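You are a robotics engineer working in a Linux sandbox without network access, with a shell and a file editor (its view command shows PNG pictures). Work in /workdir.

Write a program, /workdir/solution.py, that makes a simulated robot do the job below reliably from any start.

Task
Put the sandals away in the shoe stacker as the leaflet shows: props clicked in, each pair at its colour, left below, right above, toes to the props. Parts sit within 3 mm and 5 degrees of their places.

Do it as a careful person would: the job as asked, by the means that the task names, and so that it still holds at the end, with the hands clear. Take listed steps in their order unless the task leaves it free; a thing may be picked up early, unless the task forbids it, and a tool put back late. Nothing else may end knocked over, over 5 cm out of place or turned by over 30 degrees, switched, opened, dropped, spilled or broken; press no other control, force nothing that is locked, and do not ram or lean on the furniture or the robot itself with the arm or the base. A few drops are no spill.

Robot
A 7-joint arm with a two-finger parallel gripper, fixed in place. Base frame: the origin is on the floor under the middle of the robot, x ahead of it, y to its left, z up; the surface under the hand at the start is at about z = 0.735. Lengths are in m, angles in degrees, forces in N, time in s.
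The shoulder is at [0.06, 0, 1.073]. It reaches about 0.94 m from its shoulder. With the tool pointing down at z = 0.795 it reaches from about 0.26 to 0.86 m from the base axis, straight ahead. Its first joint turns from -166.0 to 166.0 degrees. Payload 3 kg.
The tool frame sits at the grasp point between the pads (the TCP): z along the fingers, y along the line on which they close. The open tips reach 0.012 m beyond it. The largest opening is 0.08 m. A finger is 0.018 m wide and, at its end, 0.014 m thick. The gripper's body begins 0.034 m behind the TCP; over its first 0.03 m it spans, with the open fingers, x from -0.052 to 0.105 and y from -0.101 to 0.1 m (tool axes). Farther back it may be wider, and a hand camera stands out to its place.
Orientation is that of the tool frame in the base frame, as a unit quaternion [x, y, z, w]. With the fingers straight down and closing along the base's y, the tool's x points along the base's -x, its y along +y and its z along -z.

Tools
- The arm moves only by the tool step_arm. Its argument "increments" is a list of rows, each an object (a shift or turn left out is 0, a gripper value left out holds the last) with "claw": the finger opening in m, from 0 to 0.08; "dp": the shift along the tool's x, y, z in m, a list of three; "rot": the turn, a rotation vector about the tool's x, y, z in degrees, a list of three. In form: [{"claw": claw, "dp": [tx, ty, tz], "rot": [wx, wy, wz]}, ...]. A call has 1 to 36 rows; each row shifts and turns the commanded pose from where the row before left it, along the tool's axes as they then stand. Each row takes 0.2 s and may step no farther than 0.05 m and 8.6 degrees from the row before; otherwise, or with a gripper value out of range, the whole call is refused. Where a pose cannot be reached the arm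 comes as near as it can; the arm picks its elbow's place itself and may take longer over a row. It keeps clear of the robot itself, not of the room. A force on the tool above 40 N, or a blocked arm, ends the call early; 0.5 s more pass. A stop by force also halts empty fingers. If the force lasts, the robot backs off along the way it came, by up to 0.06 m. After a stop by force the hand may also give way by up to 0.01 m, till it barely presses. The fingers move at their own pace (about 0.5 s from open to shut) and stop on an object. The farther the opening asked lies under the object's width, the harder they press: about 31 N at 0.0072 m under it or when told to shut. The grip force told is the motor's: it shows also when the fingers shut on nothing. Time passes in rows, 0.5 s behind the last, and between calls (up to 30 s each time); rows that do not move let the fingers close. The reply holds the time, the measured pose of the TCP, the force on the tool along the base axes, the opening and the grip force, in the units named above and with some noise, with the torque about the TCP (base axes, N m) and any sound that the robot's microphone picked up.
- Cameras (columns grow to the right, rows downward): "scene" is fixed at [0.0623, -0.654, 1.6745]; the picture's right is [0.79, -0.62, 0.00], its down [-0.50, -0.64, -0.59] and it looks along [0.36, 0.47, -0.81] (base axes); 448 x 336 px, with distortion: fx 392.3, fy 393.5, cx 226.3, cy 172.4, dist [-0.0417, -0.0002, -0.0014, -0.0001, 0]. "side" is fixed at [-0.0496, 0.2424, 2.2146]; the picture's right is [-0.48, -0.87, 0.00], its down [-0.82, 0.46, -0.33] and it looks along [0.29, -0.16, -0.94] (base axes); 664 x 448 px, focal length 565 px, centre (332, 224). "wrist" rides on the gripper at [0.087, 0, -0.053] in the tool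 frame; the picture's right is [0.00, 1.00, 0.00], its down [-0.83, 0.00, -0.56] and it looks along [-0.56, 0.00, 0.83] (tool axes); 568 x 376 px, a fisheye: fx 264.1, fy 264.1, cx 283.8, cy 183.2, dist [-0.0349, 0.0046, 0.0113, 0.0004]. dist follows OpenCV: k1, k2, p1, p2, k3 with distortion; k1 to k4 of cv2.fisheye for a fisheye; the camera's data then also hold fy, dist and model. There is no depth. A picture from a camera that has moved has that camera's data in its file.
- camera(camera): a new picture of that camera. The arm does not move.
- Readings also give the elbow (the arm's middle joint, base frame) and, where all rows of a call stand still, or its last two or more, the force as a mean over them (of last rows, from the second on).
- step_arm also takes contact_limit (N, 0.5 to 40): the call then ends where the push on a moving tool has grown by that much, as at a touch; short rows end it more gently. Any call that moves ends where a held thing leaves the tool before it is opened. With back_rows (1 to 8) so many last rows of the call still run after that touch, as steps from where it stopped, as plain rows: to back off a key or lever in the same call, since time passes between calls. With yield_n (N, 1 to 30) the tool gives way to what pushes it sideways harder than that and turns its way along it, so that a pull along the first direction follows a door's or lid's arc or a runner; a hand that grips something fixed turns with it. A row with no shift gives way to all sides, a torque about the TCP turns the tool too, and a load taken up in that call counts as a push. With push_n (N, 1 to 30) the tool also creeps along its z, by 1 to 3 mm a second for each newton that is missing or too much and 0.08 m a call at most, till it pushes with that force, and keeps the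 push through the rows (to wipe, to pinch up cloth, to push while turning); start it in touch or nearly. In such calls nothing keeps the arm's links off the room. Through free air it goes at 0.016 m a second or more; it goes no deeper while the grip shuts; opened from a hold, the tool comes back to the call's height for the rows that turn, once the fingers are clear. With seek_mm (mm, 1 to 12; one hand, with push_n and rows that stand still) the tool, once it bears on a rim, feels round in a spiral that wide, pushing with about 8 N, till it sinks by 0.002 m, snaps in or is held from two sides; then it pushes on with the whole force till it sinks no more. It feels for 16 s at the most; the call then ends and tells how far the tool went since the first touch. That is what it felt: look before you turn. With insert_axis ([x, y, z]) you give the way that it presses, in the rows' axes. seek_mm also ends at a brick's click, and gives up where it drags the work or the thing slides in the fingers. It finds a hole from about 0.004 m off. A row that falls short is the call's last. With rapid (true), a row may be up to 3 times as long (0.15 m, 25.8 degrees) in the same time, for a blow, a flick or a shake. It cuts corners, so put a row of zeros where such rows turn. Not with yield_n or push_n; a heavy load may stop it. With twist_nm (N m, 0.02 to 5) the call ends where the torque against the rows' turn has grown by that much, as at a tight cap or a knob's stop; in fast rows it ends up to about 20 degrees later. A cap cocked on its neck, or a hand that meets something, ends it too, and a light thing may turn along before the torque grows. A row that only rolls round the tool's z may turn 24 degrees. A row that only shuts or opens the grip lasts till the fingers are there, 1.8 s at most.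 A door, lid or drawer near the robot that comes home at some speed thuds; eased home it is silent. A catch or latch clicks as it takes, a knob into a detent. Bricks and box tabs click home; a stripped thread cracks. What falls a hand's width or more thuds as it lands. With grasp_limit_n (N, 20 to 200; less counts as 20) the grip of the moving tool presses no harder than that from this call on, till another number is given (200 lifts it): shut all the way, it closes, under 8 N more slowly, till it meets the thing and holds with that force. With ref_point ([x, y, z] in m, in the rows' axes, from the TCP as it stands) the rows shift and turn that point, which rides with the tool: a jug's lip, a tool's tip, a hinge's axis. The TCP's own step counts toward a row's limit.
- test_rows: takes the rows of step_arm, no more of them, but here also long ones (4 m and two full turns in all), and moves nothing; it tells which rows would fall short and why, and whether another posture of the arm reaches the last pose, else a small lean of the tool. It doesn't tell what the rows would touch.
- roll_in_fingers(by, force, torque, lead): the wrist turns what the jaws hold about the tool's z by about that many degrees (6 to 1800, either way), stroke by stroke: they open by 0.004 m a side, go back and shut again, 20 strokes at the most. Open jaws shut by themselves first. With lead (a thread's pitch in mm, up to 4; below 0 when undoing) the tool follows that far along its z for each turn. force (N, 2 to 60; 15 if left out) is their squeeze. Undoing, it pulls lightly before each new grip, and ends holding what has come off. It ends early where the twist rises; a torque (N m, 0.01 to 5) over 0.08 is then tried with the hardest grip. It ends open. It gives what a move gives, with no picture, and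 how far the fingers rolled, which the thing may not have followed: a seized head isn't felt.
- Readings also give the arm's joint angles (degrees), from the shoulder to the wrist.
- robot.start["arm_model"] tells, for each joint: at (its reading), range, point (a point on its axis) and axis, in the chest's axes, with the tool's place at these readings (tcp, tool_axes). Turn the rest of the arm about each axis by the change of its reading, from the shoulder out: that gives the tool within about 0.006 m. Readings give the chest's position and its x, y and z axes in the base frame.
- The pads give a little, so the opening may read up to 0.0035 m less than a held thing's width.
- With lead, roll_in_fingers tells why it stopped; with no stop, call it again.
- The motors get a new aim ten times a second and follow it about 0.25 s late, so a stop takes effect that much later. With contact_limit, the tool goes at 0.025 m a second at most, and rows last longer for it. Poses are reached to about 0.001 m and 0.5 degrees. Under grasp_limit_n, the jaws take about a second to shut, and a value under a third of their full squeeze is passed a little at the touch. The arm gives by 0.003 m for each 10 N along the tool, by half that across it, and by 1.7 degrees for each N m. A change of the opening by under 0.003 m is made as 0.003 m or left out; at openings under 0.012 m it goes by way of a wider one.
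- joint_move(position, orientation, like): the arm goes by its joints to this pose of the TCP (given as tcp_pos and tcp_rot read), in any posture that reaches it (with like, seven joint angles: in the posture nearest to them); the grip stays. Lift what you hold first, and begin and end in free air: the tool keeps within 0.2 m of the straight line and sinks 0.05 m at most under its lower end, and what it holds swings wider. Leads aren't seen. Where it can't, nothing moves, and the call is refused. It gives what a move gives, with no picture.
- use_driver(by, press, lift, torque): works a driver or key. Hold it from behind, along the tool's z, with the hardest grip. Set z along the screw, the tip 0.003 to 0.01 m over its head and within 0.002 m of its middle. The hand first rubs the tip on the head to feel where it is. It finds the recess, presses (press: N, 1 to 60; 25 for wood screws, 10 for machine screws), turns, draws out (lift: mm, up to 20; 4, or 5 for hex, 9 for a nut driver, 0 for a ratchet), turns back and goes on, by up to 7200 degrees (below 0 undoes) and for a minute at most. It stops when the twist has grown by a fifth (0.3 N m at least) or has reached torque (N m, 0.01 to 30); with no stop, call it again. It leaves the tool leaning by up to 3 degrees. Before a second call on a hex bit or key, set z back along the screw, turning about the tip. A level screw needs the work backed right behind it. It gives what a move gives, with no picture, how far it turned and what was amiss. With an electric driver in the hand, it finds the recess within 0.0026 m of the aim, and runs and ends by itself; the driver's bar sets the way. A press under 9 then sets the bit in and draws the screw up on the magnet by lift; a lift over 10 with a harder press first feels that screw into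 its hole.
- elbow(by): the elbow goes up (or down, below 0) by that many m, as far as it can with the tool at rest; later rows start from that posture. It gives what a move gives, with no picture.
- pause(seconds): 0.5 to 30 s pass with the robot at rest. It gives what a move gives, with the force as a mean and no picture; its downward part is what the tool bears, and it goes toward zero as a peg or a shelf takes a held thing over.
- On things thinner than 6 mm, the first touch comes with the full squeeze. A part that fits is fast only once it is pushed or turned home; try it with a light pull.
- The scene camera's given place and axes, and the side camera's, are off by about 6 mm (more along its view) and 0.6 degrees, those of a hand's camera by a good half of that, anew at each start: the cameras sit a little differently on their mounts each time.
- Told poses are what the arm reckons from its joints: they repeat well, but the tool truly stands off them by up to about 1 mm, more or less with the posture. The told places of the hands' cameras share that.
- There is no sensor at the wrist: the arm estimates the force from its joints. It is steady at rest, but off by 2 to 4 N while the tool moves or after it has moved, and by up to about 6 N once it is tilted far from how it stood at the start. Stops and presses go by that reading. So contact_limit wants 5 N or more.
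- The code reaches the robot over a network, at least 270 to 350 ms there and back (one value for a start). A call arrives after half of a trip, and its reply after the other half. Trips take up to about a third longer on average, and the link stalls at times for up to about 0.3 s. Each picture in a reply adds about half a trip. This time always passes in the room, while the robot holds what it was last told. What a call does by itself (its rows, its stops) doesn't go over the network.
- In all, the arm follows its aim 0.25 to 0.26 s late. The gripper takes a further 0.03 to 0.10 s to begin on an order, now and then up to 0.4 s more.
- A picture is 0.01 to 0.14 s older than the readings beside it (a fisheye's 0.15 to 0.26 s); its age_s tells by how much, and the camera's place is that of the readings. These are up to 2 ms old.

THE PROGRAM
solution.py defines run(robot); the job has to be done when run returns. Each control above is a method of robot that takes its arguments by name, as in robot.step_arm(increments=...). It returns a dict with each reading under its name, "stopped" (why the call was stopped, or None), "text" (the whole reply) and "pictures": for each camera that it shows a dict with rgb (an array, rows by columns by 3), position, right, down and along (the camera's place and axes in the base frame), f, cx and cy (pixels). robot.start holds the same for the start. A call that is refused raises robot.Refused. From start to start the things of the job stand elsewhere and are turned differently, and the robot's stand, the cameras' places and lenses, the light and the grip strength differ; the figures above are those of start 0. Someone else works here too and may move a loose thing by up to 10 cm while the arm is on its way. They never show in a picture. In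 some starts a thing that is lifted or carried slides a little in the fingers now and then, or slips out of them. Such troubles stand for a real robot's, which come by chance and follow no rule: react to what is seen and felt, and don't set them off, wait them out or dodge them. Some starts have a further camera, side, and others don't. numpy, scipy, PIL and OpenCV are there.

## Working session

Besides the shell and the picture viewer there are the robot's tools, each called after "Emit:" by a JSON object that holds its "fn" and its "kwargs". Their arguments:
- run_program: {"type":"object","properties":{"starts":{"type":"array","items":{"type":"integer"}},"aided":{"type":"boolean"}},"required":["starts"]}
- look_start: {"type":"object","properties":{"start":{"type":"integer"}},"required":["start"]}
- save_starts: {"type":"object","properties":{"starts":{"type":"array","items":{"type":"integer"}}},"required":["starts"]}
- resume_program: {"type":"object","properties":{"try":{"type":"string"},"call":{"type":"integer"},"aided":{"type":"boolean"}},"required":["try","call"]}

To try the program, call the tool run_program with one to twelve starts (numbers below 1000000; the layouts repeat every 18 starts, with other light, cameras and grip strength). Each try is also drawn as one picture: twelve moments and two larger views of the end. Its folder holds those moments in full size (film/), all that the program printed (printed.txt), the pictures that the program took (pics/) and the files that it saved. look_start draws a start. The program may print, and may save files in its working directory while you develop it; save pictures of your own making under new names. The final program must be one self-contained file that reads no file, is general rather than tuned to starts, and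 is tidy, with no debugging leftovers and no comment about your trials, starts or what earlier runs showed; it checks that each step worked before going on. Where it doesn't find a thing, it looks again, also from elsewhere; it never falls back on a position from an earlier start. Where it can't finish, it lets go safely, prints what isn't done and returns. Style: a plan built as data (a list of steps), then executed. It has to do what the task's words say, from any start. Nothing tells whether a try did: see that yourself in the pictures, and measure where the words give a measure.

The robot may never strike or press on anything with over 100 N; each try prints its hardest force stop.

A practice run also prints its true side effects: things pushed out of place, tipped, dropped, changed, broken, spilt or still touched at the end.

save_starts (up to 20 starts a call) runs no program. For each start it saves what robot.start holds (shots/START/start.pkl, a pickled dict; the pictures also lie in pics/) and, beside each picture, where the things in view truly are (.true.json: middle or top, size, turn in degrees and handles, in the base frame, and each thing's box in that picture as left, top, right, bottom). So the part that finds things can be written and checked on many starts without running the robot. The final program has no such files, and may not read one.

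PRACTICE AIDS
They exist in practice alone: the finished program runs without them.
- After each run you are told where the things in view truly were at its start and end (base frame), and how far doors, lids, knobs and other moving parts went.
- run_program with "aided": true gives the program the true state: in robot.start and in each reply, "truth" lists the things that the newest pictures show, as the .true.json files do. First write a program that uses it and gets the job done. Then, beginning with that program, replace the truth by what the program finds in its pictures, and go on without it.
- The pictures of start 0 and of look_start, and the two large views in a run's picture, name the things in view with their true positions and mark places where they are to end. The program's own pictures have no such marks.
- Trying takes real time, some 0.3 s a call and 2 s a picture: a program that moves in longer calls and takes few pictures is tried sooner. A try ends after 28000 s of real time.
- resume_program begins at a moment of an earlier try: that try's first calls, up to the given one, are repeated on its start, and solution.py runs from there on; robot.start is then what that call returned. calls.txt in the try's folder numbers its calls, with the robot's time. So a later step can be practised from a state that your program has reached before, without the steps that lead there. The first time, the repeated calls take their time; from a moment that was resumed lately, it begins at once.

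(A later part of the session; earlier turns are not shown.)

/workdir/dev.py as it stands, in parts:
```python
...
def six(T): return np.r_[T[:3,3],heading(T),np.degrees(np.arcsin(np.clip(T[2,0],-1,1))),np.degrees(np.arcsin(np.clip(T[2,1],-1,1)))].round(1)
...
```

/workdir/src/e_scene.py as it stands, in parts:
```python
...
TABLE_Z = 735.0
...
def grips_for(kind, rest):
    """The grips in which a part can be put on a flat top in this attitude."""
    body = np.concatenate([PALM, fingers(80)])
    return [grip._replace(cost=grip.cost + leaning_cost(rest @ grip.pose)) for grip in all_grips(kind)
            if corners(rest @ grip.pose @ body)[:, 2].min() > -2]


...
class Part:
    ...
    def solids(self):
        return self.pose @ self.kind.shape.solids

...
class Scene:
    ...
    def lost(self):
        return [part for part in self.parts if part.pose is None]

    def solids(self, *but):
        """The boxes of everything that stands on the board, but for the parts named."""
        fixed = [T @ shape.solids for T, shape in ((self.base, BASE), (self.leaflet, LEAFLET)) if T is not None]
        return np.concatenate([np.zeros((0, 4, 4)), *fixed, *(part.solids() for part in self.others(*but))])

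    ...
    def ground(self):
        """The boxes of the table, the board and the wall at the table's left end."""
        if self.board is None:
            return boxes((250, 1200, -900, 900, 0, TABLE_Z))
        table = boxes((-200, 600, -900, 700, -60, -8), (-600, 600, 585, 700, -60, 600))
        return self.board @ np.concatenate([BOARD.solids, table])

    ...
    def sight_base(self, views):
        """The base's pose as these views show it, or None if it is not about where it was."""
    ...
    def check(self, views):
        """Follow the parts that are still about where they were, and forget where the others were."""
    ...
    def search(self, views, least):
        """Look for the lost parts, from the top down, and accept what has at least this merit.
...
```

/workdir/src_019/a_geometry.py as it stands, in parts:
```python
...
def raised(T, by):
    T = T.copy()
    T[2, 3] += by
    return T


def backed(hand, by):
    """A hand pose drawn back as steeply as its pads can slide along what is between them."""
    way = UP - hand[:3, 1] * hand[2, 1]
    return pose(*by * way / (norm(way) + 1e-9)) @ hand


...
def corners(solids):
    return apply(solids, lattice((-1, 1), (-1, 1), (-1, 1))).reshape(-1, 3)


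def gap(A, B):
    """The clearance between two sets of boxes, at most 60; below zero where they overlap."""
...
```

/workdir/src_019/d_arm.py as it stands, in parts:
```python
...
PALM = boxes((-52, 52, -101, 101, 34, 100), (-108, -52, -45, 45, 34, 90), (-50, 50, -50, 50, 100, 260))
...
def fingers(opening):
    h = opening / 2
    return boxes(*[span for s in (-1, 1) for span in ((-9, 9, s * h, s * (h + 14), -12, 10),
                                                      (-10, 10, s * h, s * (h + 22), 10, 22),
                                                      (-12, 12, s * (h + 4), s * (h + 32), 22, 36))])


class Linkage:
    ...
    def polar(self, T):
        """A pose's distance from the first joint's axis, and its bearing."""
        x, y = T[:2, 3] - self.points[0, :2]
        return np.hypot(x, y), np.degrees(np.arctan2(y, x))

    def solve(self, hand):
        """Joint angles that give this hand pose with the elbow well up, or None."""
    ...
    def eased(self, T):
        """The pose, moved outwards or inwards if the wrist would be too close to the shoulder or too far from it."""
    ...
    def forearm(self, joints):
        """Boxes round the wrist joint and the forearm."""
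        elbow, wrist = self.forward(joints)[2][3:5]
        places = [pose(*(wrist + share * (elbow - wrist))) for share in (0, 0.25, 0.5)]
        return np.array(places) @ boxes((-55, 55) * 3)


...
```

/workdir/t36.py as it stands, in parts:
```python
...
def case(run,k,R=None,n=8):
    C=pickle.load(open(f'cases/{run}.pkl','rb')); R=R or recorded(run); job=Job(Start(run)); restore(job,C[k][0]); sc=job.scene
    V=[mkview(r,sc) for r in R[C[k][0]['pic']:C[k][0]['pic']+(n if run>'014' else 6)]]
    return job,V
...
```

```bash
cd /workdir && cat src/f_hand.py
```

```text
# ------------------------------------------------------------------------------------ handling

# Hand poses for looking: for the base, in the robot's frame; all round, in the base's frame; where a part was lost.
OVERVIEWS = [pose(60, yaw=yaw) @ pose(390, 0, 1060, pitch=-20) for yaw in (22, -22, 62, -62)]
LOOKOUTS = [pose(-40, 320, 250, 0, -24), pose(0, 310, 200, 0, 2), pose(-60, 60, 200, 80, -15),
            pose(-30, 0, 250, 0, -22), pose(-30, 0, 130, 0, 5), pose(-60, -60, 200, -80, -15),
            pose(0, -310, 200, 0, 2), pose(-40, -320, 250, 0, -24)]
FURTHER_LOOKOUTS = [pose(-60, -400, 240, -70, -22), pose(-110, -100, 170, 30, -30), pose(40, 0, 200, 0, -10),
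                    pose(-110, 100, 170, -30, -30), pose(-60, 400, 240, 70, -22)]
CLOSE_LOOKOUTS = [pose(yaw=yaw) @ pose(-20, 0, 150) for yaw in (-70, 0, 70)]
STAND_OFF = pose(-25, 0, 80)
# How a part may have slid and swung in the fingers, and the space between their pads.
SLIDES = [pose(x, 0, z, pitch=pitch) for x, z, pitch in
          product((0, -6, 6), range(0, -36, -7), (0, -6, 6, -13, 13, -21, 21, -30, 30, -40, 40))]
PINCH = boxes((-9, 9, -40, 40, -10, 10))

# A way to take a part. at: its pose, or the twin of it that the grip is meant for.
Way = namedtuple('Way', 'strain at grip')


class Handler:
    """Looks at things, takes hold of them, carries them and sets them down."""

    def __init__(self, robot):
        self.robot, self.arm, self.scene = robot, Arm(robot), Scene()
        self.held = self.grip = self.load = None

    def body(self):
        """The boxes of the hand and of what it holds, in the hand's frame."""
        load = [self.load @ self.held.kind.shape.solids] if self.held else []
        return np.concatenate([PALM, fingers(self.arm.opening), *load])

    def route(self, goal, turn):
        """A way to the goal: up, across at the lowest height that is clear, and down."""
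        start, eased = self.arm.hand, self.arm.linkage.eased
        body = sagging = self.body()
        things, ground = self.scene.solids(self.held), self.scene.ground()
        hanging = max(T[2, 3] - corners(T @ body)[:, 2].min() for T in (start, goal))
        if self.held:
            sagged = inv(start) @ raised(start @ self.load, -self.held.kind.sag)
            sagging = np.concatenate([body, sagged @ self.held.kind.shape.solids])

        def climb(foot, z):
            top = eased(at_height(foot, max(foot[2, 3], z)))
            knee = at_height(foot, min(foot[2, 3] + 22, top[2, 3]))
            slope = between(knee, top, step=20)
            if norm(top[:2, 3] - foot[:2, 3]) < 1 or any(gap(T @ body, things) < 4 for T in slope):
                return [foot, *between(foot, at_height(foot, top[2, 3]), step=20)]
            return [foot, knee, *slope]

        for z in BOARD_Z + 50 + hanging + np.arange(0, 350, 8):
            up, down = climb(start, z), climb(goal, z)
            stops = [up[-1], *map(eased, between(up[-1], down[-1], turn)), down[-1]]
            across = [up[-1], *(T for A, B in zip(stops, stops[1:]) for T in between(A, B, step=40))]
            if all(gap(T @ sagging, things) > 18 and gap(T @ sagging, ground) > 0 for T in across):
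                return up[1:] + across + down[-2::-1]
        return None

    def travel(self, goal):
        if abs(self.arm.joints[2]) > 55 and self.arm.linkage.twist(self.arm.linkage.solve(goal)) < 1.5:
            self.regroup(goal)
        for regrouped in (False, True):
            for turn in self.arm.turns(goal):
                path = self.route(goal, turn)
                if path and self.arm.can_follow(path):
                    return self.arm.follow(path)
            if not regrouped:
                self.regroup(goal)
        raise OutOfReach('there is no clear way within reach')

    def regroup(self, goal):
        """Take a posture that suits the goal, in free air high over the table."""
        linkage = self.arm.linkage
        distance, bearing = linkage.polar(self.scene.base if self.scene.base is not None else goal)
        home = pose(*linkage.points[0, :2], yaw=bearing) @ pose(np.clip(distance - 70, 420, 600), 0, 1080)
        turn, goal_turn = (wrap(bearing - linkage.polar(T)[1]) for T in (self.arm.hand, goal))
        path = self.route(pose(*home[:3, 3], heading(self.arm.hand) + turn), turn)
        if path is None:
            raise OutOfReach('there is no clear way up')
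        with suppress(OutOfReach):
            self.arm.follow(path)
        if self.arm.hand[2, 3] > BAY_Z + 200:
            self.arm.swing(pose(*home[:3, 3], heading(goal) + goal_turn))

    def look(self):
        picture = self.robot.camera(camera='wrist')['pictures']['wrist']
        view = View(picture, self.arm.hand, fingers(self.arm.opening), self.scene.mount)
        view.classify(0.6 * np.median(view.picture, axis=(0, 1)) if self.scene.grey is None else self.scene.grey)
        return view

    def look_from(self, T):
        """Take a picture from this pose, or from one higher up or nearer in that can be had."""
        T, linkage = T.copy(), self.arm.linkage
        while gap(T @ self.body(), self.scene.solids()) < 20:
            T = raised(T, 10)
        for _ in range(20):
            joints = linkage.solve(T)
            if joints is not None and joints[3] < FOLDED + 1 and gap(T @ self.body(), self.scene.ground()) > 5:
                break
            T[:2, 3] += (linkage.points[0, :2] - T[:2, 3]) * np.copysign(0.03, linkage.polar(T)[0] - 420)
        self.travel(T)
        return self.look()

    def find_base(self):
        self.scene.base = None
        for overview in OVERVIEWS:
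            self.arm.glide(at_height(self.arm.hand, overview[2, 3]))
            if self.scene.find_base([self.look_from(overview)], overview @ pose(pitch=20) @ pose(z=BAY_Z - 1060), (330, 520)):
                return
        raise Trouble('the base is not to be seen')

    def survey(self):
        """Look all round, and bring the scene up to date."""
        scene, views = self.scene, []
        if not scene.bays:
            self.find_base()
        for lookouts, least in ((LOOKOUTS, 0.7), (FURTHER_LOOKOUTS, 0.55)):
            middle = scene.base if scene.leaflet is None else scene.board @ pose(50, 0, 14.5)
            lasts = [pose(*part.last[:2, 3], BAY_Z, heading(middle)) for part in scene.lost() if part.last is not None]
            for T in [*(last @ T for last in lasts for T in CLOSE_LOOKOUTS), *(middle @ T for T in lookouts)]:
                with suppress(OutOfReach):
                    views.append(self.look_from(T))
            if not scene.bays and not (scene.calibrate(views) and scene.read_colours(views)):
                continue
            if scene.sight_base(views) is None and not scene.find_base(views, middle, (200, 250)):
                continue
            if scene.leaflet is None and not scene.find_board_and_leaflet(views):
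                continue
            scene.check(views)
            scene.search(views, least)
            if not scene.lost() or lookouts is FURTHER_LOOKOUTS:
                return
        raise Trouble('the stacker and its leaflet could not be made out')

    def strain(self, part, at, grip, opening, *but):
        """How awkward it is to have the part at this pose in this grip; infinite if it cannot be."""
        hand, body = at @ grip.pose, np.concatenate([PALM, fingers(opening)])
        if corners(hand @ body)[:, 2].min() < TABLE_Z - 2:
            return np.inf
        if any(gap(backed(hand, h) @ body, at @ part.kind.shape.solids) < 1 for h in (0, 15, 35)):
            return np.inf
        things = np.concatenate([self.scene.solids(part, *but), self.scene.ground()])
        room = min(gap(backed(hand, h) @ body, things) for h in (4, 20, 45))
        if room < 2:
            return np.inf
        linkage, twist = self.arm.linkage, 0
        for T in (hand, backed(hand, 25), linkage.eased(raised(hand, 75))):
            joints = linkage.solve(T)
            if joints is None or gap(linkage.forearm(joints), things) < 10:
                return np.inf
            twist = max(twist, linkage.twist(joints))
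        return 3 * max(0, 5 - room) + twist

    def ways(self, part, at, grips, target=None, but=()):
        """The ways to take a part that lies at a pose, for a target if one is given; the least awkward first."""
        hopes = [Way(grip.cost + leaning_cost(at @ twin @ grip.pose), at @ twin, grip)
                 for grip in grips for twin in part.kind.twins]
        found = []
        for way in sorted(hopes, key=lambda way: way.strain):
            while found and found[0].strain <= way.strain:
                yield found.pop(0)
            strain = way.strain + self.strain(part, way.at, way.grip, way.grip.opening, *but)
            if target is not None and strain < np.inf:
                strain += self.strain(part, target, way.grip, way.grip.parting, *but)
            if strain < np.inf:
                found = sorted([*found, way._replace(strain=strain)], key=lambda way: way.strain)
        yield from found

    def spots(self, part, rest, near, shun=None):
        """Free spots on the board for a part in this attitude: the roomy before the tight, the near before the far."""
        board, solids, others = self.scene.board, part.kind.shape.solids, self.scene.solids(part)
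        places = sorted((board @ pose(x, y) for x in range(-140, 141, 20) for y in range(-400, 401, 25)),
                        key=lambda T: sum(norm(T[:3, 3] - N[:3, 3]) for N in near))
        roomy, tight = [], []
        for T in (place @ pose(yaw=yaw) @ rest for place in places for yaw in range(0, 360, 30)):
            if (abs(corners(inv(board) @ T @ solids)[:, :2]) < (172, 445)).all():
                room = min(gap(T @ solids, others), 60 if shun is None else gap(T @ solids, shun) - 35)
                if room > 6:
                    (roomy if room > 20 else tight).append(T)
        return roomy[::len(roomy) // 120 + 1] + tight[::len(tight) // 80 + 1]

    def stopover(self, part, target=None, shun=None):
        """A way to take a part, and a free spot from which it gets on towards the target; or None."""
        kind, best, least = part.kind, None, np.inf
        righting = [*grips_for(kind, kind.rests[0]), *kind.upenders]
        for rest in kind.rests:
            upright = rest is kind.rests[0]
            ways = list(islice(self.ways(part, part.pose, righting if upright else grips_for(kind, rest)), 14))
            spots = self.spots(part, rest, [T for T in (part.pose, target) if T is not None], shun) if ways else []
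            for (rank, spot), way in product(enumerate(spots), ways):
                strain = rank / 6 + way.strain
                if strain < least:
                    strain += max(self.strain(part, spot, way.grip._replace(pose=G), way.grip.parting)
                                  for G in way.grip.arc or [way.grip.pose])
                if strain < least:
                    onward = self.ways(part, spot, kind.grips, target) if upright else self.ways(part, spot, righting)
                    strain += next((then.strain for then in onward), np.inf)
                if strain < least:
                    best, least = (way, spot), strain
            if best:
                return best
        return None

    def find_closely(self, part, hand):
        """Find a part's pose from behind a hand pose or, if in doubt, from above; see that its neighbours stay."""
        views, above = [], pose(*part.pose[:2, 3], BAY_Z, heading(hand)) @ CLOSE_LOOKOUTS[1]
        for lookout in (hand @ STAND_OFF, above):
            views.append(self.look_from(lookout))
            T, share, count = self.scene.sight(part, part.pose, views, (6, 6, 2, 2, 2, 6))
            if merit(part.kind.shape, T, share, count, views) > (0.5 if views[1:] and slant(T) > 15 else 0.6):
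                break
        else:
            part.lose()
            raise Trouble(f'the {part.kind.name} is not where it was')
        part.pose = T
        for other in self.scene.others(part):
            if not other.seated and gap(other.solids(), part.solids()) < 60 and self.scene.is_gone(other, views):
                raise Trouble(f'the {other.kind.name} has been moved')

    def approach(self, part, way):
        """Go up to a part; False if the grip no longer suits once the part is seen closely."""
        part.pose = way.at
        self.find_closely(part, way.at @ way.grip.pose)
        return self.strain(part, part.pose, way.grip, way.grip.opening) < np.inf

    def advance(self, goal, forces, slack):
        """Go slowly to a pose, with more force after a stop; False if the hand stays more than the slack above it."""
        for force in forces:
            self.arm.feel(goal, force, step=3.5)
            if self.arm.hand[2, 3] - goal[2, 3] < slack:
                return True
        return False

    def pick(self, part, grip):
        arm, goal = self.arm, part.pose @ grip.pose
        self.grip = grip
        arm.set_fingers(grip.opening)
        self.travel(backed(goal, 40 if arm.linkage.polar(goal)[0] > 300 else 25))
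        if not self.advance(goal, (8, 10), 4):
            raise Trouble(f'the fingers met something at the {part.kind.name}')
        if arm.stopped:
            arm.glide(backed(arm.hand, 1))
        arm.set_fingers(grip.closing)
        if not arm.has_something():
            raise Trouble(f'the fingers missed the {part.kind.name}')
        part.seated, arm.holding = None, True
        self.held, self.load = part, inv(arm.hand) @ part.pose

    def sight_load(self, views):
        """Find how the held part sits in the fingers, in which it may have slid or swung; False if unclear."""
        part, hand = self.held, self.arm.hand
        squash = self.arm.opening / self.grip.foam if self.grip.foam else 1
        shape = joined((facing(part.kind.shape, hand @ self.load), np.diag([1, squash, 1, 1]) @ self.load))
        doubt, others = (3, 1.5, 3, 1.5, 4, 2), self.scene.solids(part)
        fits = [fit(shape, hand, views, doubt, others, (8, 5, 3, 2, 2))]
        if fits[0][1] < 0.75:
            fits += [fit(shape, hand @ slide, views, doubt, others, (12, 8, 5, 3, 2, 2))
                     for slide in SLIDES if gap(slide @ shape.solids, PINCH) < 0]
        T, share, count = max(fits, key=lambda f: merit(shape, *f, views) + 0.06 * (f is fits[0]))
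        if share < 0.45 or count < 30:
            return False
        # Squashed foam looks turned although the pads hold it straight.
        self.load = nudge(offset(hand, T) * (1, 1, 1, 1, 1, not self.grip.foam)) @ self.load
        part.pose = hand @ self.load
        return True

    def line_up(self, place, hovers):
        """Bring the held part over a place on the base, by sight; returns the hand's pose for that place."""
        (high, low), name = hovers, self.held.kind.name
        goal, hover = self.scene.base @ place @ inv(self.load), high
        self.travel(raised(goal, hover))
        for _ in range(6):
            views = [self.look()]
            seen, base = self.sight_load(views), self.scene.sight_base(views)
            slide = offset(self.grip.pose, inv(self.load))
            if not seen or norm(slide[:3]) > 14 or norm(slide[3:]) > 20:
                raise Trouble(f'the {name} has shifted too far in the fingers')
            if base is None:
                raise Trouble('the base is not where it was')
            before, goal = goal, base @ place @ inv(self.load)
            if gap(raised(goal, 4) @ PALM, self.scene.solids(self.held)) < 0:
                raise Trouble(f'there is no room for the hand to put the {name} in')
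            change = abs(offset(before, goal)).max()
            if hover == low and change < 1:
                break
            hover = low if change < 4 else high
            self.arm.glide(raised(goal, hover))
        self.arm.settle(raised(goal, low))
        return goal

    def lower(self, goal):
        """Let the held part down until it bears; False if that is well above the goal."""
        return self.advance(raised(goal, -1.5), (6, 9), 4.5)

    def click_in(self, goal):
        """Push the held part into its socket until it snaps; False if it stays on the rim."""
        arm = self.arm
        arm.sounds = ''
        arm.feel(goal, 10, step=2)
        if 'snap' not in arm.sounds and arm.hand[2, 3] - goal[2, 3] > 6:
            arm.send([{}] * 8, push_n=25, seek_mm=3, insert_axis=(-UP @ (arm.hand @ TO_TOOL)[:3, :3]).tolist())
        if 'snap' not in arm.sounds and arm.hand[2, 3] - goal[2, 3] > 8:
            return False
        for force in (25, 30):
            if 'snap' not in arm.sounds:
                arm.send([{}] * 10, push_n=force)
        self.held.clicked = arm.sounds.rfind('snap') > arm.sounds.rfind('pop')
        return True

    def release(self):
        self.held, self.arm.holding = None, False
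        self.arm.set_fingers(self.grip.parting)

    def set_down(self, spot):
        """Put the held part on a spot of the board."""
        part, arc = self.held, [spot @ G for G in self.grip.arc]
        if arc:
            self.travel(arc[0])
            for T in arc[1:]:
                self.arm.feel(T, 15, step=5)
        else:
            self.travel(raised(spot @ inv(self.load), 45))
            if self.sight_load([self.look()]):
                with suppress(OutOfReach):
                    self.travel(raised(spot @ inv(self.load), 15))
            self.advance(raised(spot @ inv(self.load), -20), (7, 9), 28)
        part.pose = spot
        self.release()
        self.find_closely(part, self.arm.hand)

    def let_go(self):
        """After trouble: put down what is still held, and draw the open hand up."""
        arm, part = self.arm, self.held
        with suppress(Trouble, self.robot.Refused):
            if part and arm.has_something():
                self.grip = grip = self.grip._replace(pose=inv(self.load), arc=())
                spots = (spot for rest in part.kind.rests for spot in self.spots(part, rest, [arm.hand]))
                spot = next((spot for spot in spots if self.strain(part, spot, grip, grip.parting) < 8), None)
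                if spot is not None:
                    self.set_down(spot)
        if self.held:
            arm.holding, part.pose = False, arm.hand @ self.load
            if arm.has_something():
                arm.feel(at_height(arm.hand, TABLE_Z), 8)
            self.release()
            part.lose()
        if self.grip and arm.opening < self.grip.parting - 3:
            arm.set_fingers(self.grip.parting)
        arm.send(arm.rows(between(arm.hand, at_height(arm.hand, max(arm.hand[2, 3], BAY_Z + 150)), step=15)))
```

```bash
cd /workdir && cat src/g_job.py && cat t36.py && cat build.sh
```

```text
# ----------------------------------------------------------------------------------------- job

# Where the parts go, in the frame of their bay.
SOCKET, FLOOR, RAMP = pose(101), pose(), pose(2.9, 0, 44.3, pitch=12.8)
TREAD = RAMP @ pose(-18.7, 0, 9)

# hovers: the heights over its place at which the part is lined up. clicks: whether it is pushed home.
Step = namedtuple('Step', 'part bay place hovers clicks')
PLAN = [*(Step('prop', colour, SOCKET, (50, 19), True) for colour in COLOURS),
        *(Step(f'left {colour} sandal', colour, FLOOR, (45, 10), False) for colour in COLOURS),
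        *(Step('deck', colour, RAMP, (45, 14), False) for colour in COLOURS),
        *(Step(f'right {colour} sandal', colour, TREAD, (45, 10), False) for colour in COLOURS)]
MOST_MISHAPS, MOST_TRIES = 30, 20


class Job(Handler):
    """Carries out the plan, always at the first step that does not hold yet."""

    def to_do(self):
        return [step for step in PLAN if not any(part.seated is step for part in self.scene.parts)]

    def place(self, step):
        return pose(y=self.scene.bays[step.bay]) @ step.place

    def misfit(self, part, step, at):
        """How far off the step's place a pose in the base's frame is: (distance, angle)."""
        return min((misfit(self.place(step) @ twin, at) for twin in part.kind.twins), key=lambda miss: miss[1])

    def blocker(self, part, at, *but):
        """The uppermost other part that lies on a part, or in its way to another pose, if any."""
        over = self.scene.over(at @ part.kind.shape.solids, part, *but, depth=5.0 if at is part.pose else 1.5)
        return max(over, key=lambda other: other.solids()[:, 2, 3].min(), default=None)

    def obstacle(self, part, at, grips, *but):
        """A neighbour that keeps the hand from a part at this pose, if possible a loose one."""
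        gaps = {other: gap(other.solids(), at @ part.kind.shape.solids) for other in self.scene.others(part, *but)}
        barred = not any(self.ways(part, at, grips))
        near = sorted((other for other in gaps if gaps[other] < 60 and not other.clicked and (barred or not other.seated)),
                      key=lambda other: (bool(other.seated), gaps[other]))
        for count, other in enumerate(near, 1):
            if any(self.ways(part, at, grips, but=near[:count])):
                return other
        raise Stuck(f'the hand cannot get at the {part.kind.name}')

    def put_aside(self, part, target=None, shun=None, waiting=()):
        """Move a part to a free spot of the board, after whatever lies on it or keeps the hand from it."""
        for _ in range(6):
            other = self.blocker(part, part.pose, *waiting)
            found = None if other else self.stopover(part, target, shun)
            if not found:
                other = other or self.obstacle(part, part.pose, all_grips(part.kind), *waiting)
                self.put_aside(other, shun=part.solids(), waiting=(*waiting, part))
            elif self.approach(part, found[0]):
                self.pick(part, found[0].grip)
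                return self.set_down(found[1])
        raise Trouble(f'the {part.kind.name} cannot be taken where it lies')

    def inspect(self, part, step, hand):
        """Look at a part that should be in its place, and count it as seated if it is."""
        scene = self.scene
        part.pose = scene.base @ self.place(step)
        part.seated = step if part.clicked else None
        views = [self.look_from(hand @ STAND_OFF)]
        base = scene.sight_base(views)
        if base is None:
            raise Trouble('the base is not where it was')
        T, share, count = scene.sight(part, base @ self.place(step), views, (4, 4, 1.5, 2, 2, 4))
        if merit(part.kind.shape, T, share, count, views) < 0.55:
            part.lose()
            raise Trouble(f'the {step.part} is not to be seen in its place')
        if not part.clicked:
            distance, angle = self.misfit(part, step, inv(base) @ T)
            part.pose = scene.base @ inv(base) @ T
            part.seated = step if distance < 1.9 and angle < 3 and not step.clicks else None

    def put_in(self, step):
        for _ in range(3):
            goal = self.line_up(self.place(step) @ nudge(-self.held.drift), step.hovers)
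            if self.click_in(goal) if step.clicks else self.lower(goal):
                return
        raise Trouble(f'the {step.part} does not go into its place')

    def attempt(self, step):
        """Do the step or, if something has to be done first, that."""
        scene = self.scene
        target = scene.base @ self.place(step)
        parts = [part for part in scene.others() if part.kind.name == step.part and not part.seated]
        if not parts:
            raise Stuck(f'no {step.part} is to be seen')
        part = min(parts, key=lambda part: norm(part.pose[:3, 3] - target[:3, 3]))
        shun = np.concatenate([target @ part.kind.shape.solids, part.solids()])
        other = self.blocker(part, target) or self.blocker(part, part.pose)
        if other:
            return self.put_aside(other, shun=shun)
        distance, angle = self.misfit(part, step, inv(scene.base) @ part.pose)
        if distance < 4 and angle < 6 and not step.clicks:
            linkage = self.arm.linkage
            hands = [part.pose @ grip.pose for grip in part.kind.grips[:2]]
            self.inspect(part, step, min(hands, key=lambda T: linkage.twist(linkage.solve(T @ STAND_OFF))))
            if part.seated:
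                return
        way = next(self.ways(part, part.pose, part.kind.grips, target), None)
        if way is None and any(self.ways(part, target, part.kind.grips)):
            return self.put_aside(part, target)
        if way is None:
            return self.put_aside(self.obstacle(part, target, part.kind.grips), shun=shun)
        if not self.approach(part, way):
            return
        distance, angle = self.misfit(part, step, inv(scene.base) @ part.pose)
        self.pick(part, way.grip)
        if step.clicks and distance < 8 and angle < 10:
            self.click_in(self.arm.hand)
            part.clicked = part.clicked or distance < 2
        else:
            self.put_in(step)
        self.release()
        self.inspect(part, step, self.arm.hand)
        miss = offset(scene.base @ self.place(step), part.pose)
        if not part.seated and not step.clicks and norm(miss) < 6:
            part.drift = np.clip(part.drift + miss * (0.6, 0.6, 0, 0, 0, 0.6), -2.5, 2.5)

    def work(self):
        """Go on until a survey finds every step done, or until trying again is of no use."""
        tries, mishaps, sure = [0] * len(PLAN), 0, False
        while mishaps < MOST_MISHAPS and max(tries) <= MOST_TRIES:
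            try:
                if not sure:
                    self.survey()
                    if not self.to_do():
                        return
                step = self.to_do()[0]
                tries[[s is step for s in PLAN].index(True)] += 1
                self.attempt(step)
                sure = bool(self.to_do())
            except (Trouble, self.robot.Refused) as trouble:
                print(f'Looking again: {trouble}')
                mishaps, sure = mishaps + (6 if isinstance(trouble, Stuck) else 1), False
                self.let_go()


def run(robot):
    job = Job(robot)
    job.work()
    for step in job.to_do():
        print(f'Not done: the {step.part} in the {step.bay} bay')
"""t36.py RUN[:k,k]...: stray search and planning on recorded surveys"""
from dev import *
from t34 import Start
def restore(job,st,lost=True):
    sc=job.scene
    for k in ('base','board','leaflet','grey','mount','bays'): setattr(sc,k,st[k])
    for p,(T,i,c,last) in zip(sc.parts,st['parts']):
        p.pose,p.seated,p.clicked,p.last=T,None if i is None else PLAN[i],c,last if T is None else None
def case(run,k,R=None,n=8):
    C=pickle.load(open(f'cases/{run}.pkl','rb')); R=R or recorded(run); job=Job(Start(run)); restore(job,C[k][0]); sc=job.scene
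    V=[mkview(r,sc) for r in R[C[k][0]['pic']:C[k][0]['pic']+(n if run>'014' else 6)]]
    return job,V
if __name__=='__main__':
  for arg in sys.argv[1:]:
    run=arg.split(':')[0]; C=pickle.load(open(f'cases/{run}.pkl','rb')); R=recorded(run)
    for k in ([int(x) for x in arg.split(':')[1].split(',')] if ':' in arg else range(1,len(C))):
        job,V=case(run,k,R); sc=job.scene
        if len(V)<6: continue
        t=time.process_time(); sc.sight_base(V); sc.check(V); lost=sc.lost()
        if not lost: continue
        sc.search(V,0.55); t=time.process_time()-t
        for p in lost:
            if p.pose is None: print(run,k,p.kind.name,'MISSING','%.0fs'%t,flush=True); continue
            _,sh,n=sc.sight(p,p.pose,V,(1,1,1,1,1,1),False,(2,)); t1=time.process_time()
            top=job.blocker(p,p.pose); f=None if top else job.stopover(p); w=f and f[0]; extra=six(inv(sc.base)@f[1]).round().astype(int).tolist() if f else ''
            if not top and not f:
                try: extra='obstacle '+job.obstacle(p,p.pose,all_grips(p.kind)).kind.name
                except Trouble as e: extra=str(e)
            print(run,k,p.kind.name[:9],six(inv(sc.base)@p.pose).round().astype(int).tolist(),'m %.2f'%merit(p.kind.shape,p.pose,sh,n,V),terr(p.kind.name,p.pose,V),'%.0fs'%t,'UNDER '+top.kind.name if top else '',
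                  'way',w and ('%.1f'%w.strain,six(w.grip.pose).round().astype(int).tolist(),round(w.grip.opening)),extra,'%.0fs'%(time.process_time()-t1),flush=True)
        pickle.dump([(p.pose,p.seated and PLAN.index(p.seated) if False else [s is p.seated for s in PLAN].index(True) if p.seated else None,p.clicked,p.last) for p in sc.parts],open(f'cases/{run}_{k}.parts','wb'))
#!/bin/sh
cd /workdir
if [ "$1" = final ]; then cat src/*.py > solution.py; else cat src/*.py debug.py $1 > solution.py; fi
python3 -c "import ast;ast.parse(open('solution.py').read())" && wc -l solution.py
```

```bash
cd /workdir && cat src/a_geometry.py src/b_shapes.py
```

```text
"""Put the sandals away in the shoe stacker, as its leaflet shows.

The parts are found by fitting their known shapes to pictures from the hand camera. Lengths are
in millimetres and angles in degrees; a pose is a 4x4 matrix in the robot's base frame.
"""
from collections import namedtuple
from contextlib import suppress
from copy import copy
from itertools import islice, product

import cv2
import numpy as np
from numpy.linalg import inv, norm
from scipy.interpolate import CubicSpline
from scipy.optimize import least_squares
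from scipy.spatial.transform import Rotation


# ------------------------------------------------------------------------------------ geometry

UP = np.array([0.0, 0.0, 1.0])


def pose(x=0, y=0, z=0, yaw=0, pitch=0, roll=0):
    """A pose from its place and angles; a positive pitch raises its x axis."""
    T = np.eye(4)
    T[:3, :3] = Rotation.from_euler('ZYX', [yaw, -pitch, roll], degrees=True).as_matrix()
    T[:3, 3] = x, y, z
    return T


def nudge(step):
    """The pose, or poses, of a shift and a rotation vector (six numbers)."""
    step = np.asarray(step, float)
    T = np.tile(np.eye(4), step.shape[:-1] + (1, 1))
    T[..., :3, :3] = Rotation.from_rotvec(step[..., 3:], degrees=True).as_matrix()
    T[..., :3, 3] = step[..., :3]
    return T


def offset(A, B):
    """The shift and rotation vector that lead from pose A to pose B, along A's axes."""
    D = inv(A) @ B
    return np.r_[D[:3, 3], Rotation.from_matrix(D[:3, :3]).as_rotvec(degrees=True)]


def apply(T, points):
    return points @ T[..., :3, :3].swapaxes(-1, -2) + T[..., None, :3, 3]


def raised(T, by):
    T = T.copy()
    T[2, 3] += by
    return T


def backed(hand, by):
    """A hand pose drawn back as steeply as its pads can slide along what is between them."""
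    way = UP - hand[:3, 1] * hand[2, 1]
    return pose(*by * way / (norm(way) + 1e-9)) @ hand


def at_height(T, z):
    return raised(T, z - T[2, 3])


def wrap(angle):
    return (angle + 180) % 360 - 180


def heading(T):
    """The direction, seen from above, at right angles to the pose's y axis."""
    return np.degrees(np.arctan2(-T[0, 1], T[1, 1]))


def slant(T):
    """The angle between a pose's z axis and the vertical."""
    return np.degrees(np.arccos(np.clip(T[2, 2], -1, 1)))


def lattice(xs, ys, zs):
    return np.array(list(product(xs, ys, zs)), float)


def boxes(*spans):
    """Boxes from spans (x0, x1, y0, y1, z0, z1), each as the map of the unit cube onto it."""
    spans = np.array(spans, float).reshape(-1, 3, 2)
    B = np.tile(np.eye(4), (len(spans), 1, 1))
    B[:, range(3), range(3)] = abs(spans[..., 1] - spans[..., 0]) / 2
    B[:, :3, 3] = spans.mean(2)
    return B


def corners(solids):
    return apply(solids, lattice((-1, 1), (-1, 1), (-1, 1))).reshape(-1, 3)


def gap(A, B):
    """The clearance between two sets of boxes, at most 60; below zero where they overlap."""
    reach = [abs(S[:, :3, :3]).sum(2) for S in (A, B)]
    apart = A[:, None, :3, 3] - B[None, :, :3, 3]
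    i, j = np.nonzero((abs(apart) - reach[0][:, None] - reach[1]).max(2) < 60)
    if not len(i):
        return 60.0
    a, b = A[i, :3, :3].swapaxes(1, 2), B[j, :3, :3].swapaxes(1, 2)
    axes = np.hstack([a, b, np.cross(a[:, :, None], b[:, None]).reshape(-1, 9, 3)])
    length = norm(axes, axis=2)
    spans = abs(axes @ np.hstack([a, b]).swapaxes(1, 2)).sum(2)
    clear = (abs(axes @ apart[i, j, :, None])[..., 0] - spans) / np.maximum(length, 1e-6)
    return min(60.0, np.where(length > 1e-3, clear, -np.inf).max(1).min())


def hidden(points, eye, solids):
    """Which of the points are hidden from the eye by the boxes."""
    into = inv(solids)
    inner = 1 - 0.6 / norm(solids[:, :3, :3], axis=1)[:, None]
    start = apply(into, points)
    way = apply(into, eye[None]) - start + 1e-9
    t0, t1 = (-inner - start) / way, (inner - start) / way
    enter, leave = np.minimum(t0, t1).max(2), np.maximum(t0, t1).min(2)
    return ((leave > np.maximum(enter, 0)) & (enter < 1)).any(0)


# -------------------------------------------------------------------------------------- shapes

RED, YELLOW, BLUE, VIVID, PALE, SLATE, DARK, LINE = range(8)
COLOURS = {'yellow': YELLOW, 'red': RED, 'blue': BLUE}

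# edges: rows of a point, the edge's direction, the way to its paler side (zero if not known) and
#   from where it shows: 1 only from its paler side, -1 only from the other, 0 from anywhere.
# patches: (points, tint, weight); a negative weight says that the points must not show the tint.
# under: the shape as it shows when it lies upside down, if that is known.
Shape = namedtuple('Shape', 'edges patches solids under', defaults=[None])


def facing(shape, T):
    """The shape as it shows from above when it has this pose."""
    return shape.under if shape.under and slant(T) > 115 else shape


def line(*stops, paler=0, rim=False, step=3.0, margin=1.5):
    """Edge rows along straight pieces; paler is 1 or -1 for the left or right side, or 'up'."""
    rows = []
    for a, b in zip(np.array(stops[:-1], float), np.array(stops[1:], float)):
        length = norm(b - a)
        way = (b - a) / length
        side = UP if paler == 'up' else paler * np.cross(UP, way)
        for s in np.linspace(margin, length - margin, max(2, round(length / step))):
            rows.append([*(a + s * way), *way, *side, rim])
    return np.array(rows)


def ring(x0, x1, y0, y1, z, **options):
    return line((x0, y0, z), (x1, y0, z), (x1, y1, z), (x0, y1, z), (x0, y0, z), **options)


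def posts(xs, ys, z0, z1):
    return np.vstack([line((x, y, z0), (x, y, z1)) for x, y in product(xs, ys)])


def curve(stops, count, closed=False):
    """Edge rows along a smooth curve through the stops."""
    stops = np.array(stops + stops[:1] if closed else stops, float)
    along = np.r_[0, np.cumsum(norm(np.diff(stops, axis=0), axis=1))]
    spline = CubicSpline(along, stops, bc_type='periodic' if closed else 'natural')
    s = (np.arange(count) + 0.5) * along[-1] / count
    way = spline(s, 1) / norm(spline(s, 1), axis=1)[:, None]
    return np.c_[spline(s), way, np.zeros((count, 4))]


def placed(edges, T):
    turn = T[:3, :3].T
    return np.c_[apply(T, edges[:, :3]), edges[:, 3:6] @ turn, edges[:, 6:9] @ turn, edges[:, 9]]


def joined(*members):
    """One shape out of (shape, pose) pairs."""
    return Shape(np.vstack([placed(shape.edges, T) for shape, T in members]),
                 [(apply(T, points), tint, weight) for shape, T in members for points, tint, weight in shape.patches],
                 np.concatenate([T @ shape.solids for shape, T in members]))


BAYS = (100, 0, -100)


def base_shape():
    """Origin: the middle of the middle bay. x runs from the cradles to the sockets."""
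    edges, solids = [], [(-117.5, 117.5, -155, 155, -14.5, -0.5)]
    for y in BAYS:
        socket, cradle = (88.4, 113.5, y - 24.5, y + 24.5), (-111.5, -88.9, y - 34, y + 34)
        edges += [ring(-82.4, 82.4, y - 31.9, y + 31.9, 0, step=6, margin=12),
                  ring(-75.1, 75.1, y - 24.8, y + 24.8, 0, paler=1, step=6, margin=9),
                  ring(*socket, 12.7, paler=1, rim=True), ring(*socket, 0.4, paler='up', step=4),
                  ring(92.8, 109.1, y - 20.2, y + 20.2, 12.7, paler=-1),
                  line((-88.9, y + 34, 26.6), (-111.5, y + 34, 26.6), (-111.5, y - 34, 26.6),
                       (-88.9, y - 34, 26.6), paler=1, rim=True, step=4),
                  line((-88.9, y - 29, 19), (-88.9, y + 29, 19), paler=1, rim=True, step=4),
                  ring(*cradle, 0.4, paler='up', step=4)]
        solids += [(*socket, 0, 12.7), (*cradle, 0, 19), (-111.5, -107.1, y - 34, y + 34, 19, 26.6),
                   (-111.5, -88.9, y + 30.1, y + 34, 19, 26.6), (-111.5, -88.9, y - 34, y - 30.1, 19, 26.6)]
    patches = [(np.vstack([BAY_FRAME + (0, y, 0) for y in BAYS]), VIVID, 2),
               (lattice((-60, 0, 60), [y + d for y in BAYS for d in (-14, 14)], (0,)), PALE, 1),
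               (lattice((-100, -30, 30, 100), (-145, -50, 50, 145), (0,)), DARK, 1),
               (lattice((-100,), [y + d for y in BAYS for d in (-25, 0, 25)], (20,)), PALE, 1)]
    return Shape(np.vstack(edges), patches, boxes(*solids))


def prop_shape():
    """Origin: the middle of the tenon's foot. The ears stand apart along y."""
    t, w, ear, tenon, waist, shoulder = 7.55, 34.7, 30.4, 19.65, 14.8, 64.1
    edges = [ring(-t, t, -ear, ear, shoulder), ring(-t, t, ear, w, 75), ring(-t, t, -w, -ear, 75),
             ring(-t, t, -tenon, tenon, 0), posts((-t, t), (-w, w), waist, 75),
             posts((-t, t), (-ear, ear), shoulder, 75), posts((-t, t), (-tenon, tenon), 0, waist)]
    for s in (-1, 1):
        edges.append(line((-t, s * tenon, waist), (-t, s * w, waist), (t, s * w, waist), (t, s * tenon, waist)))
    body = np.vstack([lattice((-4, 4), (-30, -10, 10, 30), (20, 40, 60)), lattice((0,), (-15, 15), (5,)),
                      lattice((0,), (-32.5, 32.5), (70,))])
    around = np.vstack([lattice((0,), (-43, 43), (20, 40, 60)), lattice((0,), (-15, 15), (80,)),
                        lattice((-17, 17), (-25, 0, 25), (20, 60))])
    solids = boxes((-t, t, -w, w, waist, shoulder), (-t, t, -tenon, tenon, 0, waist + 2),
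                   (-t, t, ear, w, shoulder - 2, 75), (-t, t, -w, -ear, shoulder - 2, 75))
    return Shape(np.vstack(edges), [(body, SLATE, 2), (around, SLATE, -1)], solids)


def deck_shape():
    """Origin: the middle of the underside. x runs from the lip to the far end."""
    w, stripes = 28.8, -78.2 + 20 * np.arange(9)
    edges = [ring(-105.1, 111, -w, w, 8.9, paler=1, step=4), ring(-110.4, -105.1, -w, w, 20.5, step=6),
             ring(-111, 111, -w, w, 0.4, paler='up', step=5)]
    for x, side in product(stripes, (-1, 1)):
        edges.append(line((x - 1.54 * side, -22, 9.3), (x - 1.54 * side, 22, 9.3), paler=side, step=8, margin=3))
    around = np.vstack([lattice((-80, -25, 25, 80), (-39, 39), (9,)), lattice((120,), (-15, 15), (9,))])
    patches = [(lattice((-88, -48, -8, 32, 72, 104), (-23, 23), (9,)), PALE, 2),
               (lattice(stripes, (-12, 12), (9,)), LINE, 1),
               (lattice((-108,), (-20, 0, 20), (21,)), PALE, -0.5), (around, PALE, -1)]
    return Shape(np.vstack(edges), patches, boxes((-111, 111, -w, w, 0, 9), (-110.6, -105, -w, w, 7, 20.6)))


def sandal_shape(tint, side):
    """Origin: the middle of the sole's underside. x runs to the toe; side is 1 for a left one."""
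    outline = curve([(x, side * y, 14.1 + 0.72 * (x / 80 + (x / 80) ** 2)) for x, y in INSOLE], 110, closed=True)
    outline[:, 6:9] = side * np.cross(UP, outline[:, 3:6])
    edges = [outline[(outline[:, 0] < 17) | (outline[:, 0] > 58)],
             line(*[(x, y, 13.7) for x, y in LETTERS[side]], paler=-1, step=5.5, margin=1.2)]
    for x, middle, outward, shows, heights in ((20, 1.1, -1, -1, (39.5, 36.1, 29)), (20, 1.1, -1, 1, (36.8, 33, 22.6)),
                                               (52.2, -1.3, 1, -1, (34.4, 31.7, 25.8)), (52.2, -1.3, 1, 1, (31.7, 28.6, 19.5))):
        edges.append(curve([(x, side * middle + y, heights[k]) for y, k in zip((-24, -16, 0, 16, 24), (2, 1, 0, 1, 2))], 14))
        edges[-1][:, 6:] = outward, 0, 0, shows
    strap = np.vstack([lattice((25, 36, 47), (-7, 7), (35,)), lattice((25, 36, 47), (-22, 22), (28,))])
    patches = [(strap, tint, 2), (lattice((-69, -28, -12, 2, 66), (-9 * side, 9 * side), (14,)), PALE, 1),
               (outline[::6, :3] - 1.5 * outline[::6, 6:9] - UP, tint, 1),
               (lattice((-58, -49, -40), (2.7,), (14,)), LINE, 0.5)]
    sole = boxes((-80, 5, -20.8 * side, 25 * side, 0, 13.5), (5, 66, -29.5, 29.5, 0, 13.5),
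                 (66, 80, -22.5 * side, 17.5 * side, 0, 13.5))
    arch = [pose(36, y, z, pitch=pitch, roll=-roll) @ boxes((-16, 16, -half, half, -3.5, 0))[0]
            for y, z, pitch, roll, half in ((0, 36.6, -9, 0, 10), (15, 34, -7, 25, 9), (-15, 34, -7, -25, 9),
                                            (26, 22.5, 0, 68, 10), (-26, 22.5, 0, -68, 10))]
    return Shape(np.vstack(edges), patches, np.array([*sole, *arch]), outsole_shape(outline, tint, side))


def outsole_shape(insole, tint, side):
    """A sandal as it shows from below, from the outline of its insole."""
    along, outward = insole[:, 3:6], -insole[:, 6:9]
    rim = insole[:, :3] + 2.4 * outward - 13 * UP
    edges = [np.c_[rim + z * UP, along, outward, np.full(len(rim), shows)] for z, shows in ((0, -1), (10.2, 1))]
    patches = [(lattice(range(-65, 66, 26), (-7 * side, 11 * side), (0,)), tint, 2.5),
               ((rim - 4 * outward)[::6], tint, 2), ((rim + 12 * outward)[::6], tint, -1)]
    return Shape(np.vstack(edges), patches, boxes((-70, 70, -14, 14, 3, 12)))


def leaflet_shape():
    """Origin: the middle of the bottom edge. It is known by its dark picture of the stacker from above."""
    face = pose(pitch=60)
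    patches = [(lattice((73,), (y,), (0,)), tint, 0.5) for y, tint in ((-82, RED), (-126, YELLOW), (-170, BLUE))]
    patches += [(lattice((30, 70, 110), (-62, -104, -148, -190), (0,)), DARK, 1),
                (lattice((10, 45, 100), (-48, -82, -126, -170, -202), (0,)), PALE, 1)]
    return Shape(placed(ring(17.5, 121.5, -194.5, -57, 0, paler=-1), face),
                 [(apply(face, points), tint, weight) for points, tint, weight in patches],
                 face @ boxes((0, 306, -210, 210, -12, -1)))


def board_shape():
    """Origin: the middle of the top."""
    inside = np.vstack([lattice((-165, 165), range(-400, 401, 50), (0,)), lattice(range(-150, 151, 30), (-440, 440), (0,))])
    outside = np.vstack([lattice((185,), range(-400, 401, 50), (0,)), lattice(range(-150, 151, 30), (-460, 460), (0,))])
    return Shape(ring(-175, 175, -450, 450, 0, paler=-1, step=10), [(inside, DARK, 1), (outside, DARK, -1)],
                 boxes((-175, 175, -450, 450, -8, 0)))


BAY_FRAME = np.vstack([lattice((-50, 0, 50), (-28.4, 28.4), (0,)), lattice((-79, 79), (0,), (0,))])
INSOLE = [(-77, 2.1), (-73.8, -9.7), (-64.9, -16.7), (-53.4, -18.3), (-33.4, -17.7), (-13.4, -17.5),
          (1.7, -19.6), (19.9, -23.9), (36.7, -25.8), (53.4, -25.5), (67.5, -21.9), (75.5, -13.8),
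          (77, -2.9), (74.3, 8.1), (65.6, 17.2), (53.6, 22.9), (36.5, 25), (16.6, 25.6),
          (1.7, 23.5), (-13.4, 22.2), (-33.4, 22.1), (-53.3, 21.7), (-64.2, 19.4), (-72.4, 12.8)]
LETTERS = {1: [(-35.4, 4.8), (-60.5, 4.8), (-60.5, -5.2), (-56.5, -5.2), (-56.5, 0.1), (-35.4, 0.1), (-35.4, 4.8)],
           -1: [(-35.4, 5.4), (-60.5, 5.4), (-60.5, -6.3), (-37.9, -6.3), (-35.4, -3.3), (-35.4, 5.4)]}
BASE, PROP, DECK, LEAFLET, BOARD = base_shape(), prop_shape(), deck_shape(), leaflet_shape(), board_shape()
```

```bash
cd /workdir && export OMP_NUM_THREADS=1 && cat > t60.py <<'EOF'
from t36 import *
job,V=case('021_start161',1,n=11); sc=job.scene
sc.sight_base(V); sc.check(V); lost=sc.lost(); sc.search(V,0.55)
p=lost[0]; print(p.kind.name, six(p.pose), six(inv(sc.base)@p.pose))
pickle.dump([(q.pose) for q in sc.parts],open('/tmp/p161.pkl','wb'))
L=job.arm.linkage
print('shoulder',L.points[:2], 'polar',L.polar(p.pose))
from collections import Counter
C=Counter()
def why(part,at,grip,opening):
    hand, body = at @ grip.pose, np.concatenate([PALM, fingers(opening)])
    if corners(hand @ body)[:, 2].min() < TABLE_Z - 2: return 'table'
    if any(gap(backed(hand, h) @ body, at @ part.kind.shape.solids) < 1 for h in (0, 15, 35)): return 'self'
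    things = np.concatenate([sc.solids(part), sc.ground()])
    room = min(gap(backed(hand, h) @ body, things) for h in (4, 20, 45))
    if room<2: return 'room'
    for n,T in zip('abc',(hand, backed(hand, 25), L.eased(raised(hand, 75)))):
        j=L.solve(T)
        if j is None: return 'ik'+n
        if gap(L.forearm(j), things) < 10: return 'fore'+n
    return 'ok'
for g in grips_for(p.kind,p.kind.rests[0]):
    w=why(p,p.pose,g,g.opening); C[w]+=1
    if w in('ok','ikb','ikc','forea','foreb','forec'): print(w,six(g.pose).round(),g.opening)
print(C)
print('leaflet',six(sc.leaflet),'board',six(sc.board))
EOF
python3 t60.py
```

```text
left blue sandal [ 357.6  813.6  733.8 -172.3   -0.4   -1.1] [229.1 335.1 -23.7 143.1  -0.4  -1.1]
shoulder [[  60.1    0.1 1073.1]
 [  60.1    0.1 1073.1]] polar (np.float64(866.148978814382), np.float64(69.91083179479358))
Counter({'ika': 182, 'room': 147, 'table': 60, 'self': 31})
leaflet [528.9 556.5 735.3  38.8  -0.    0. ] board [392.9 381.9 743.   45.   -0.    0. ]
```

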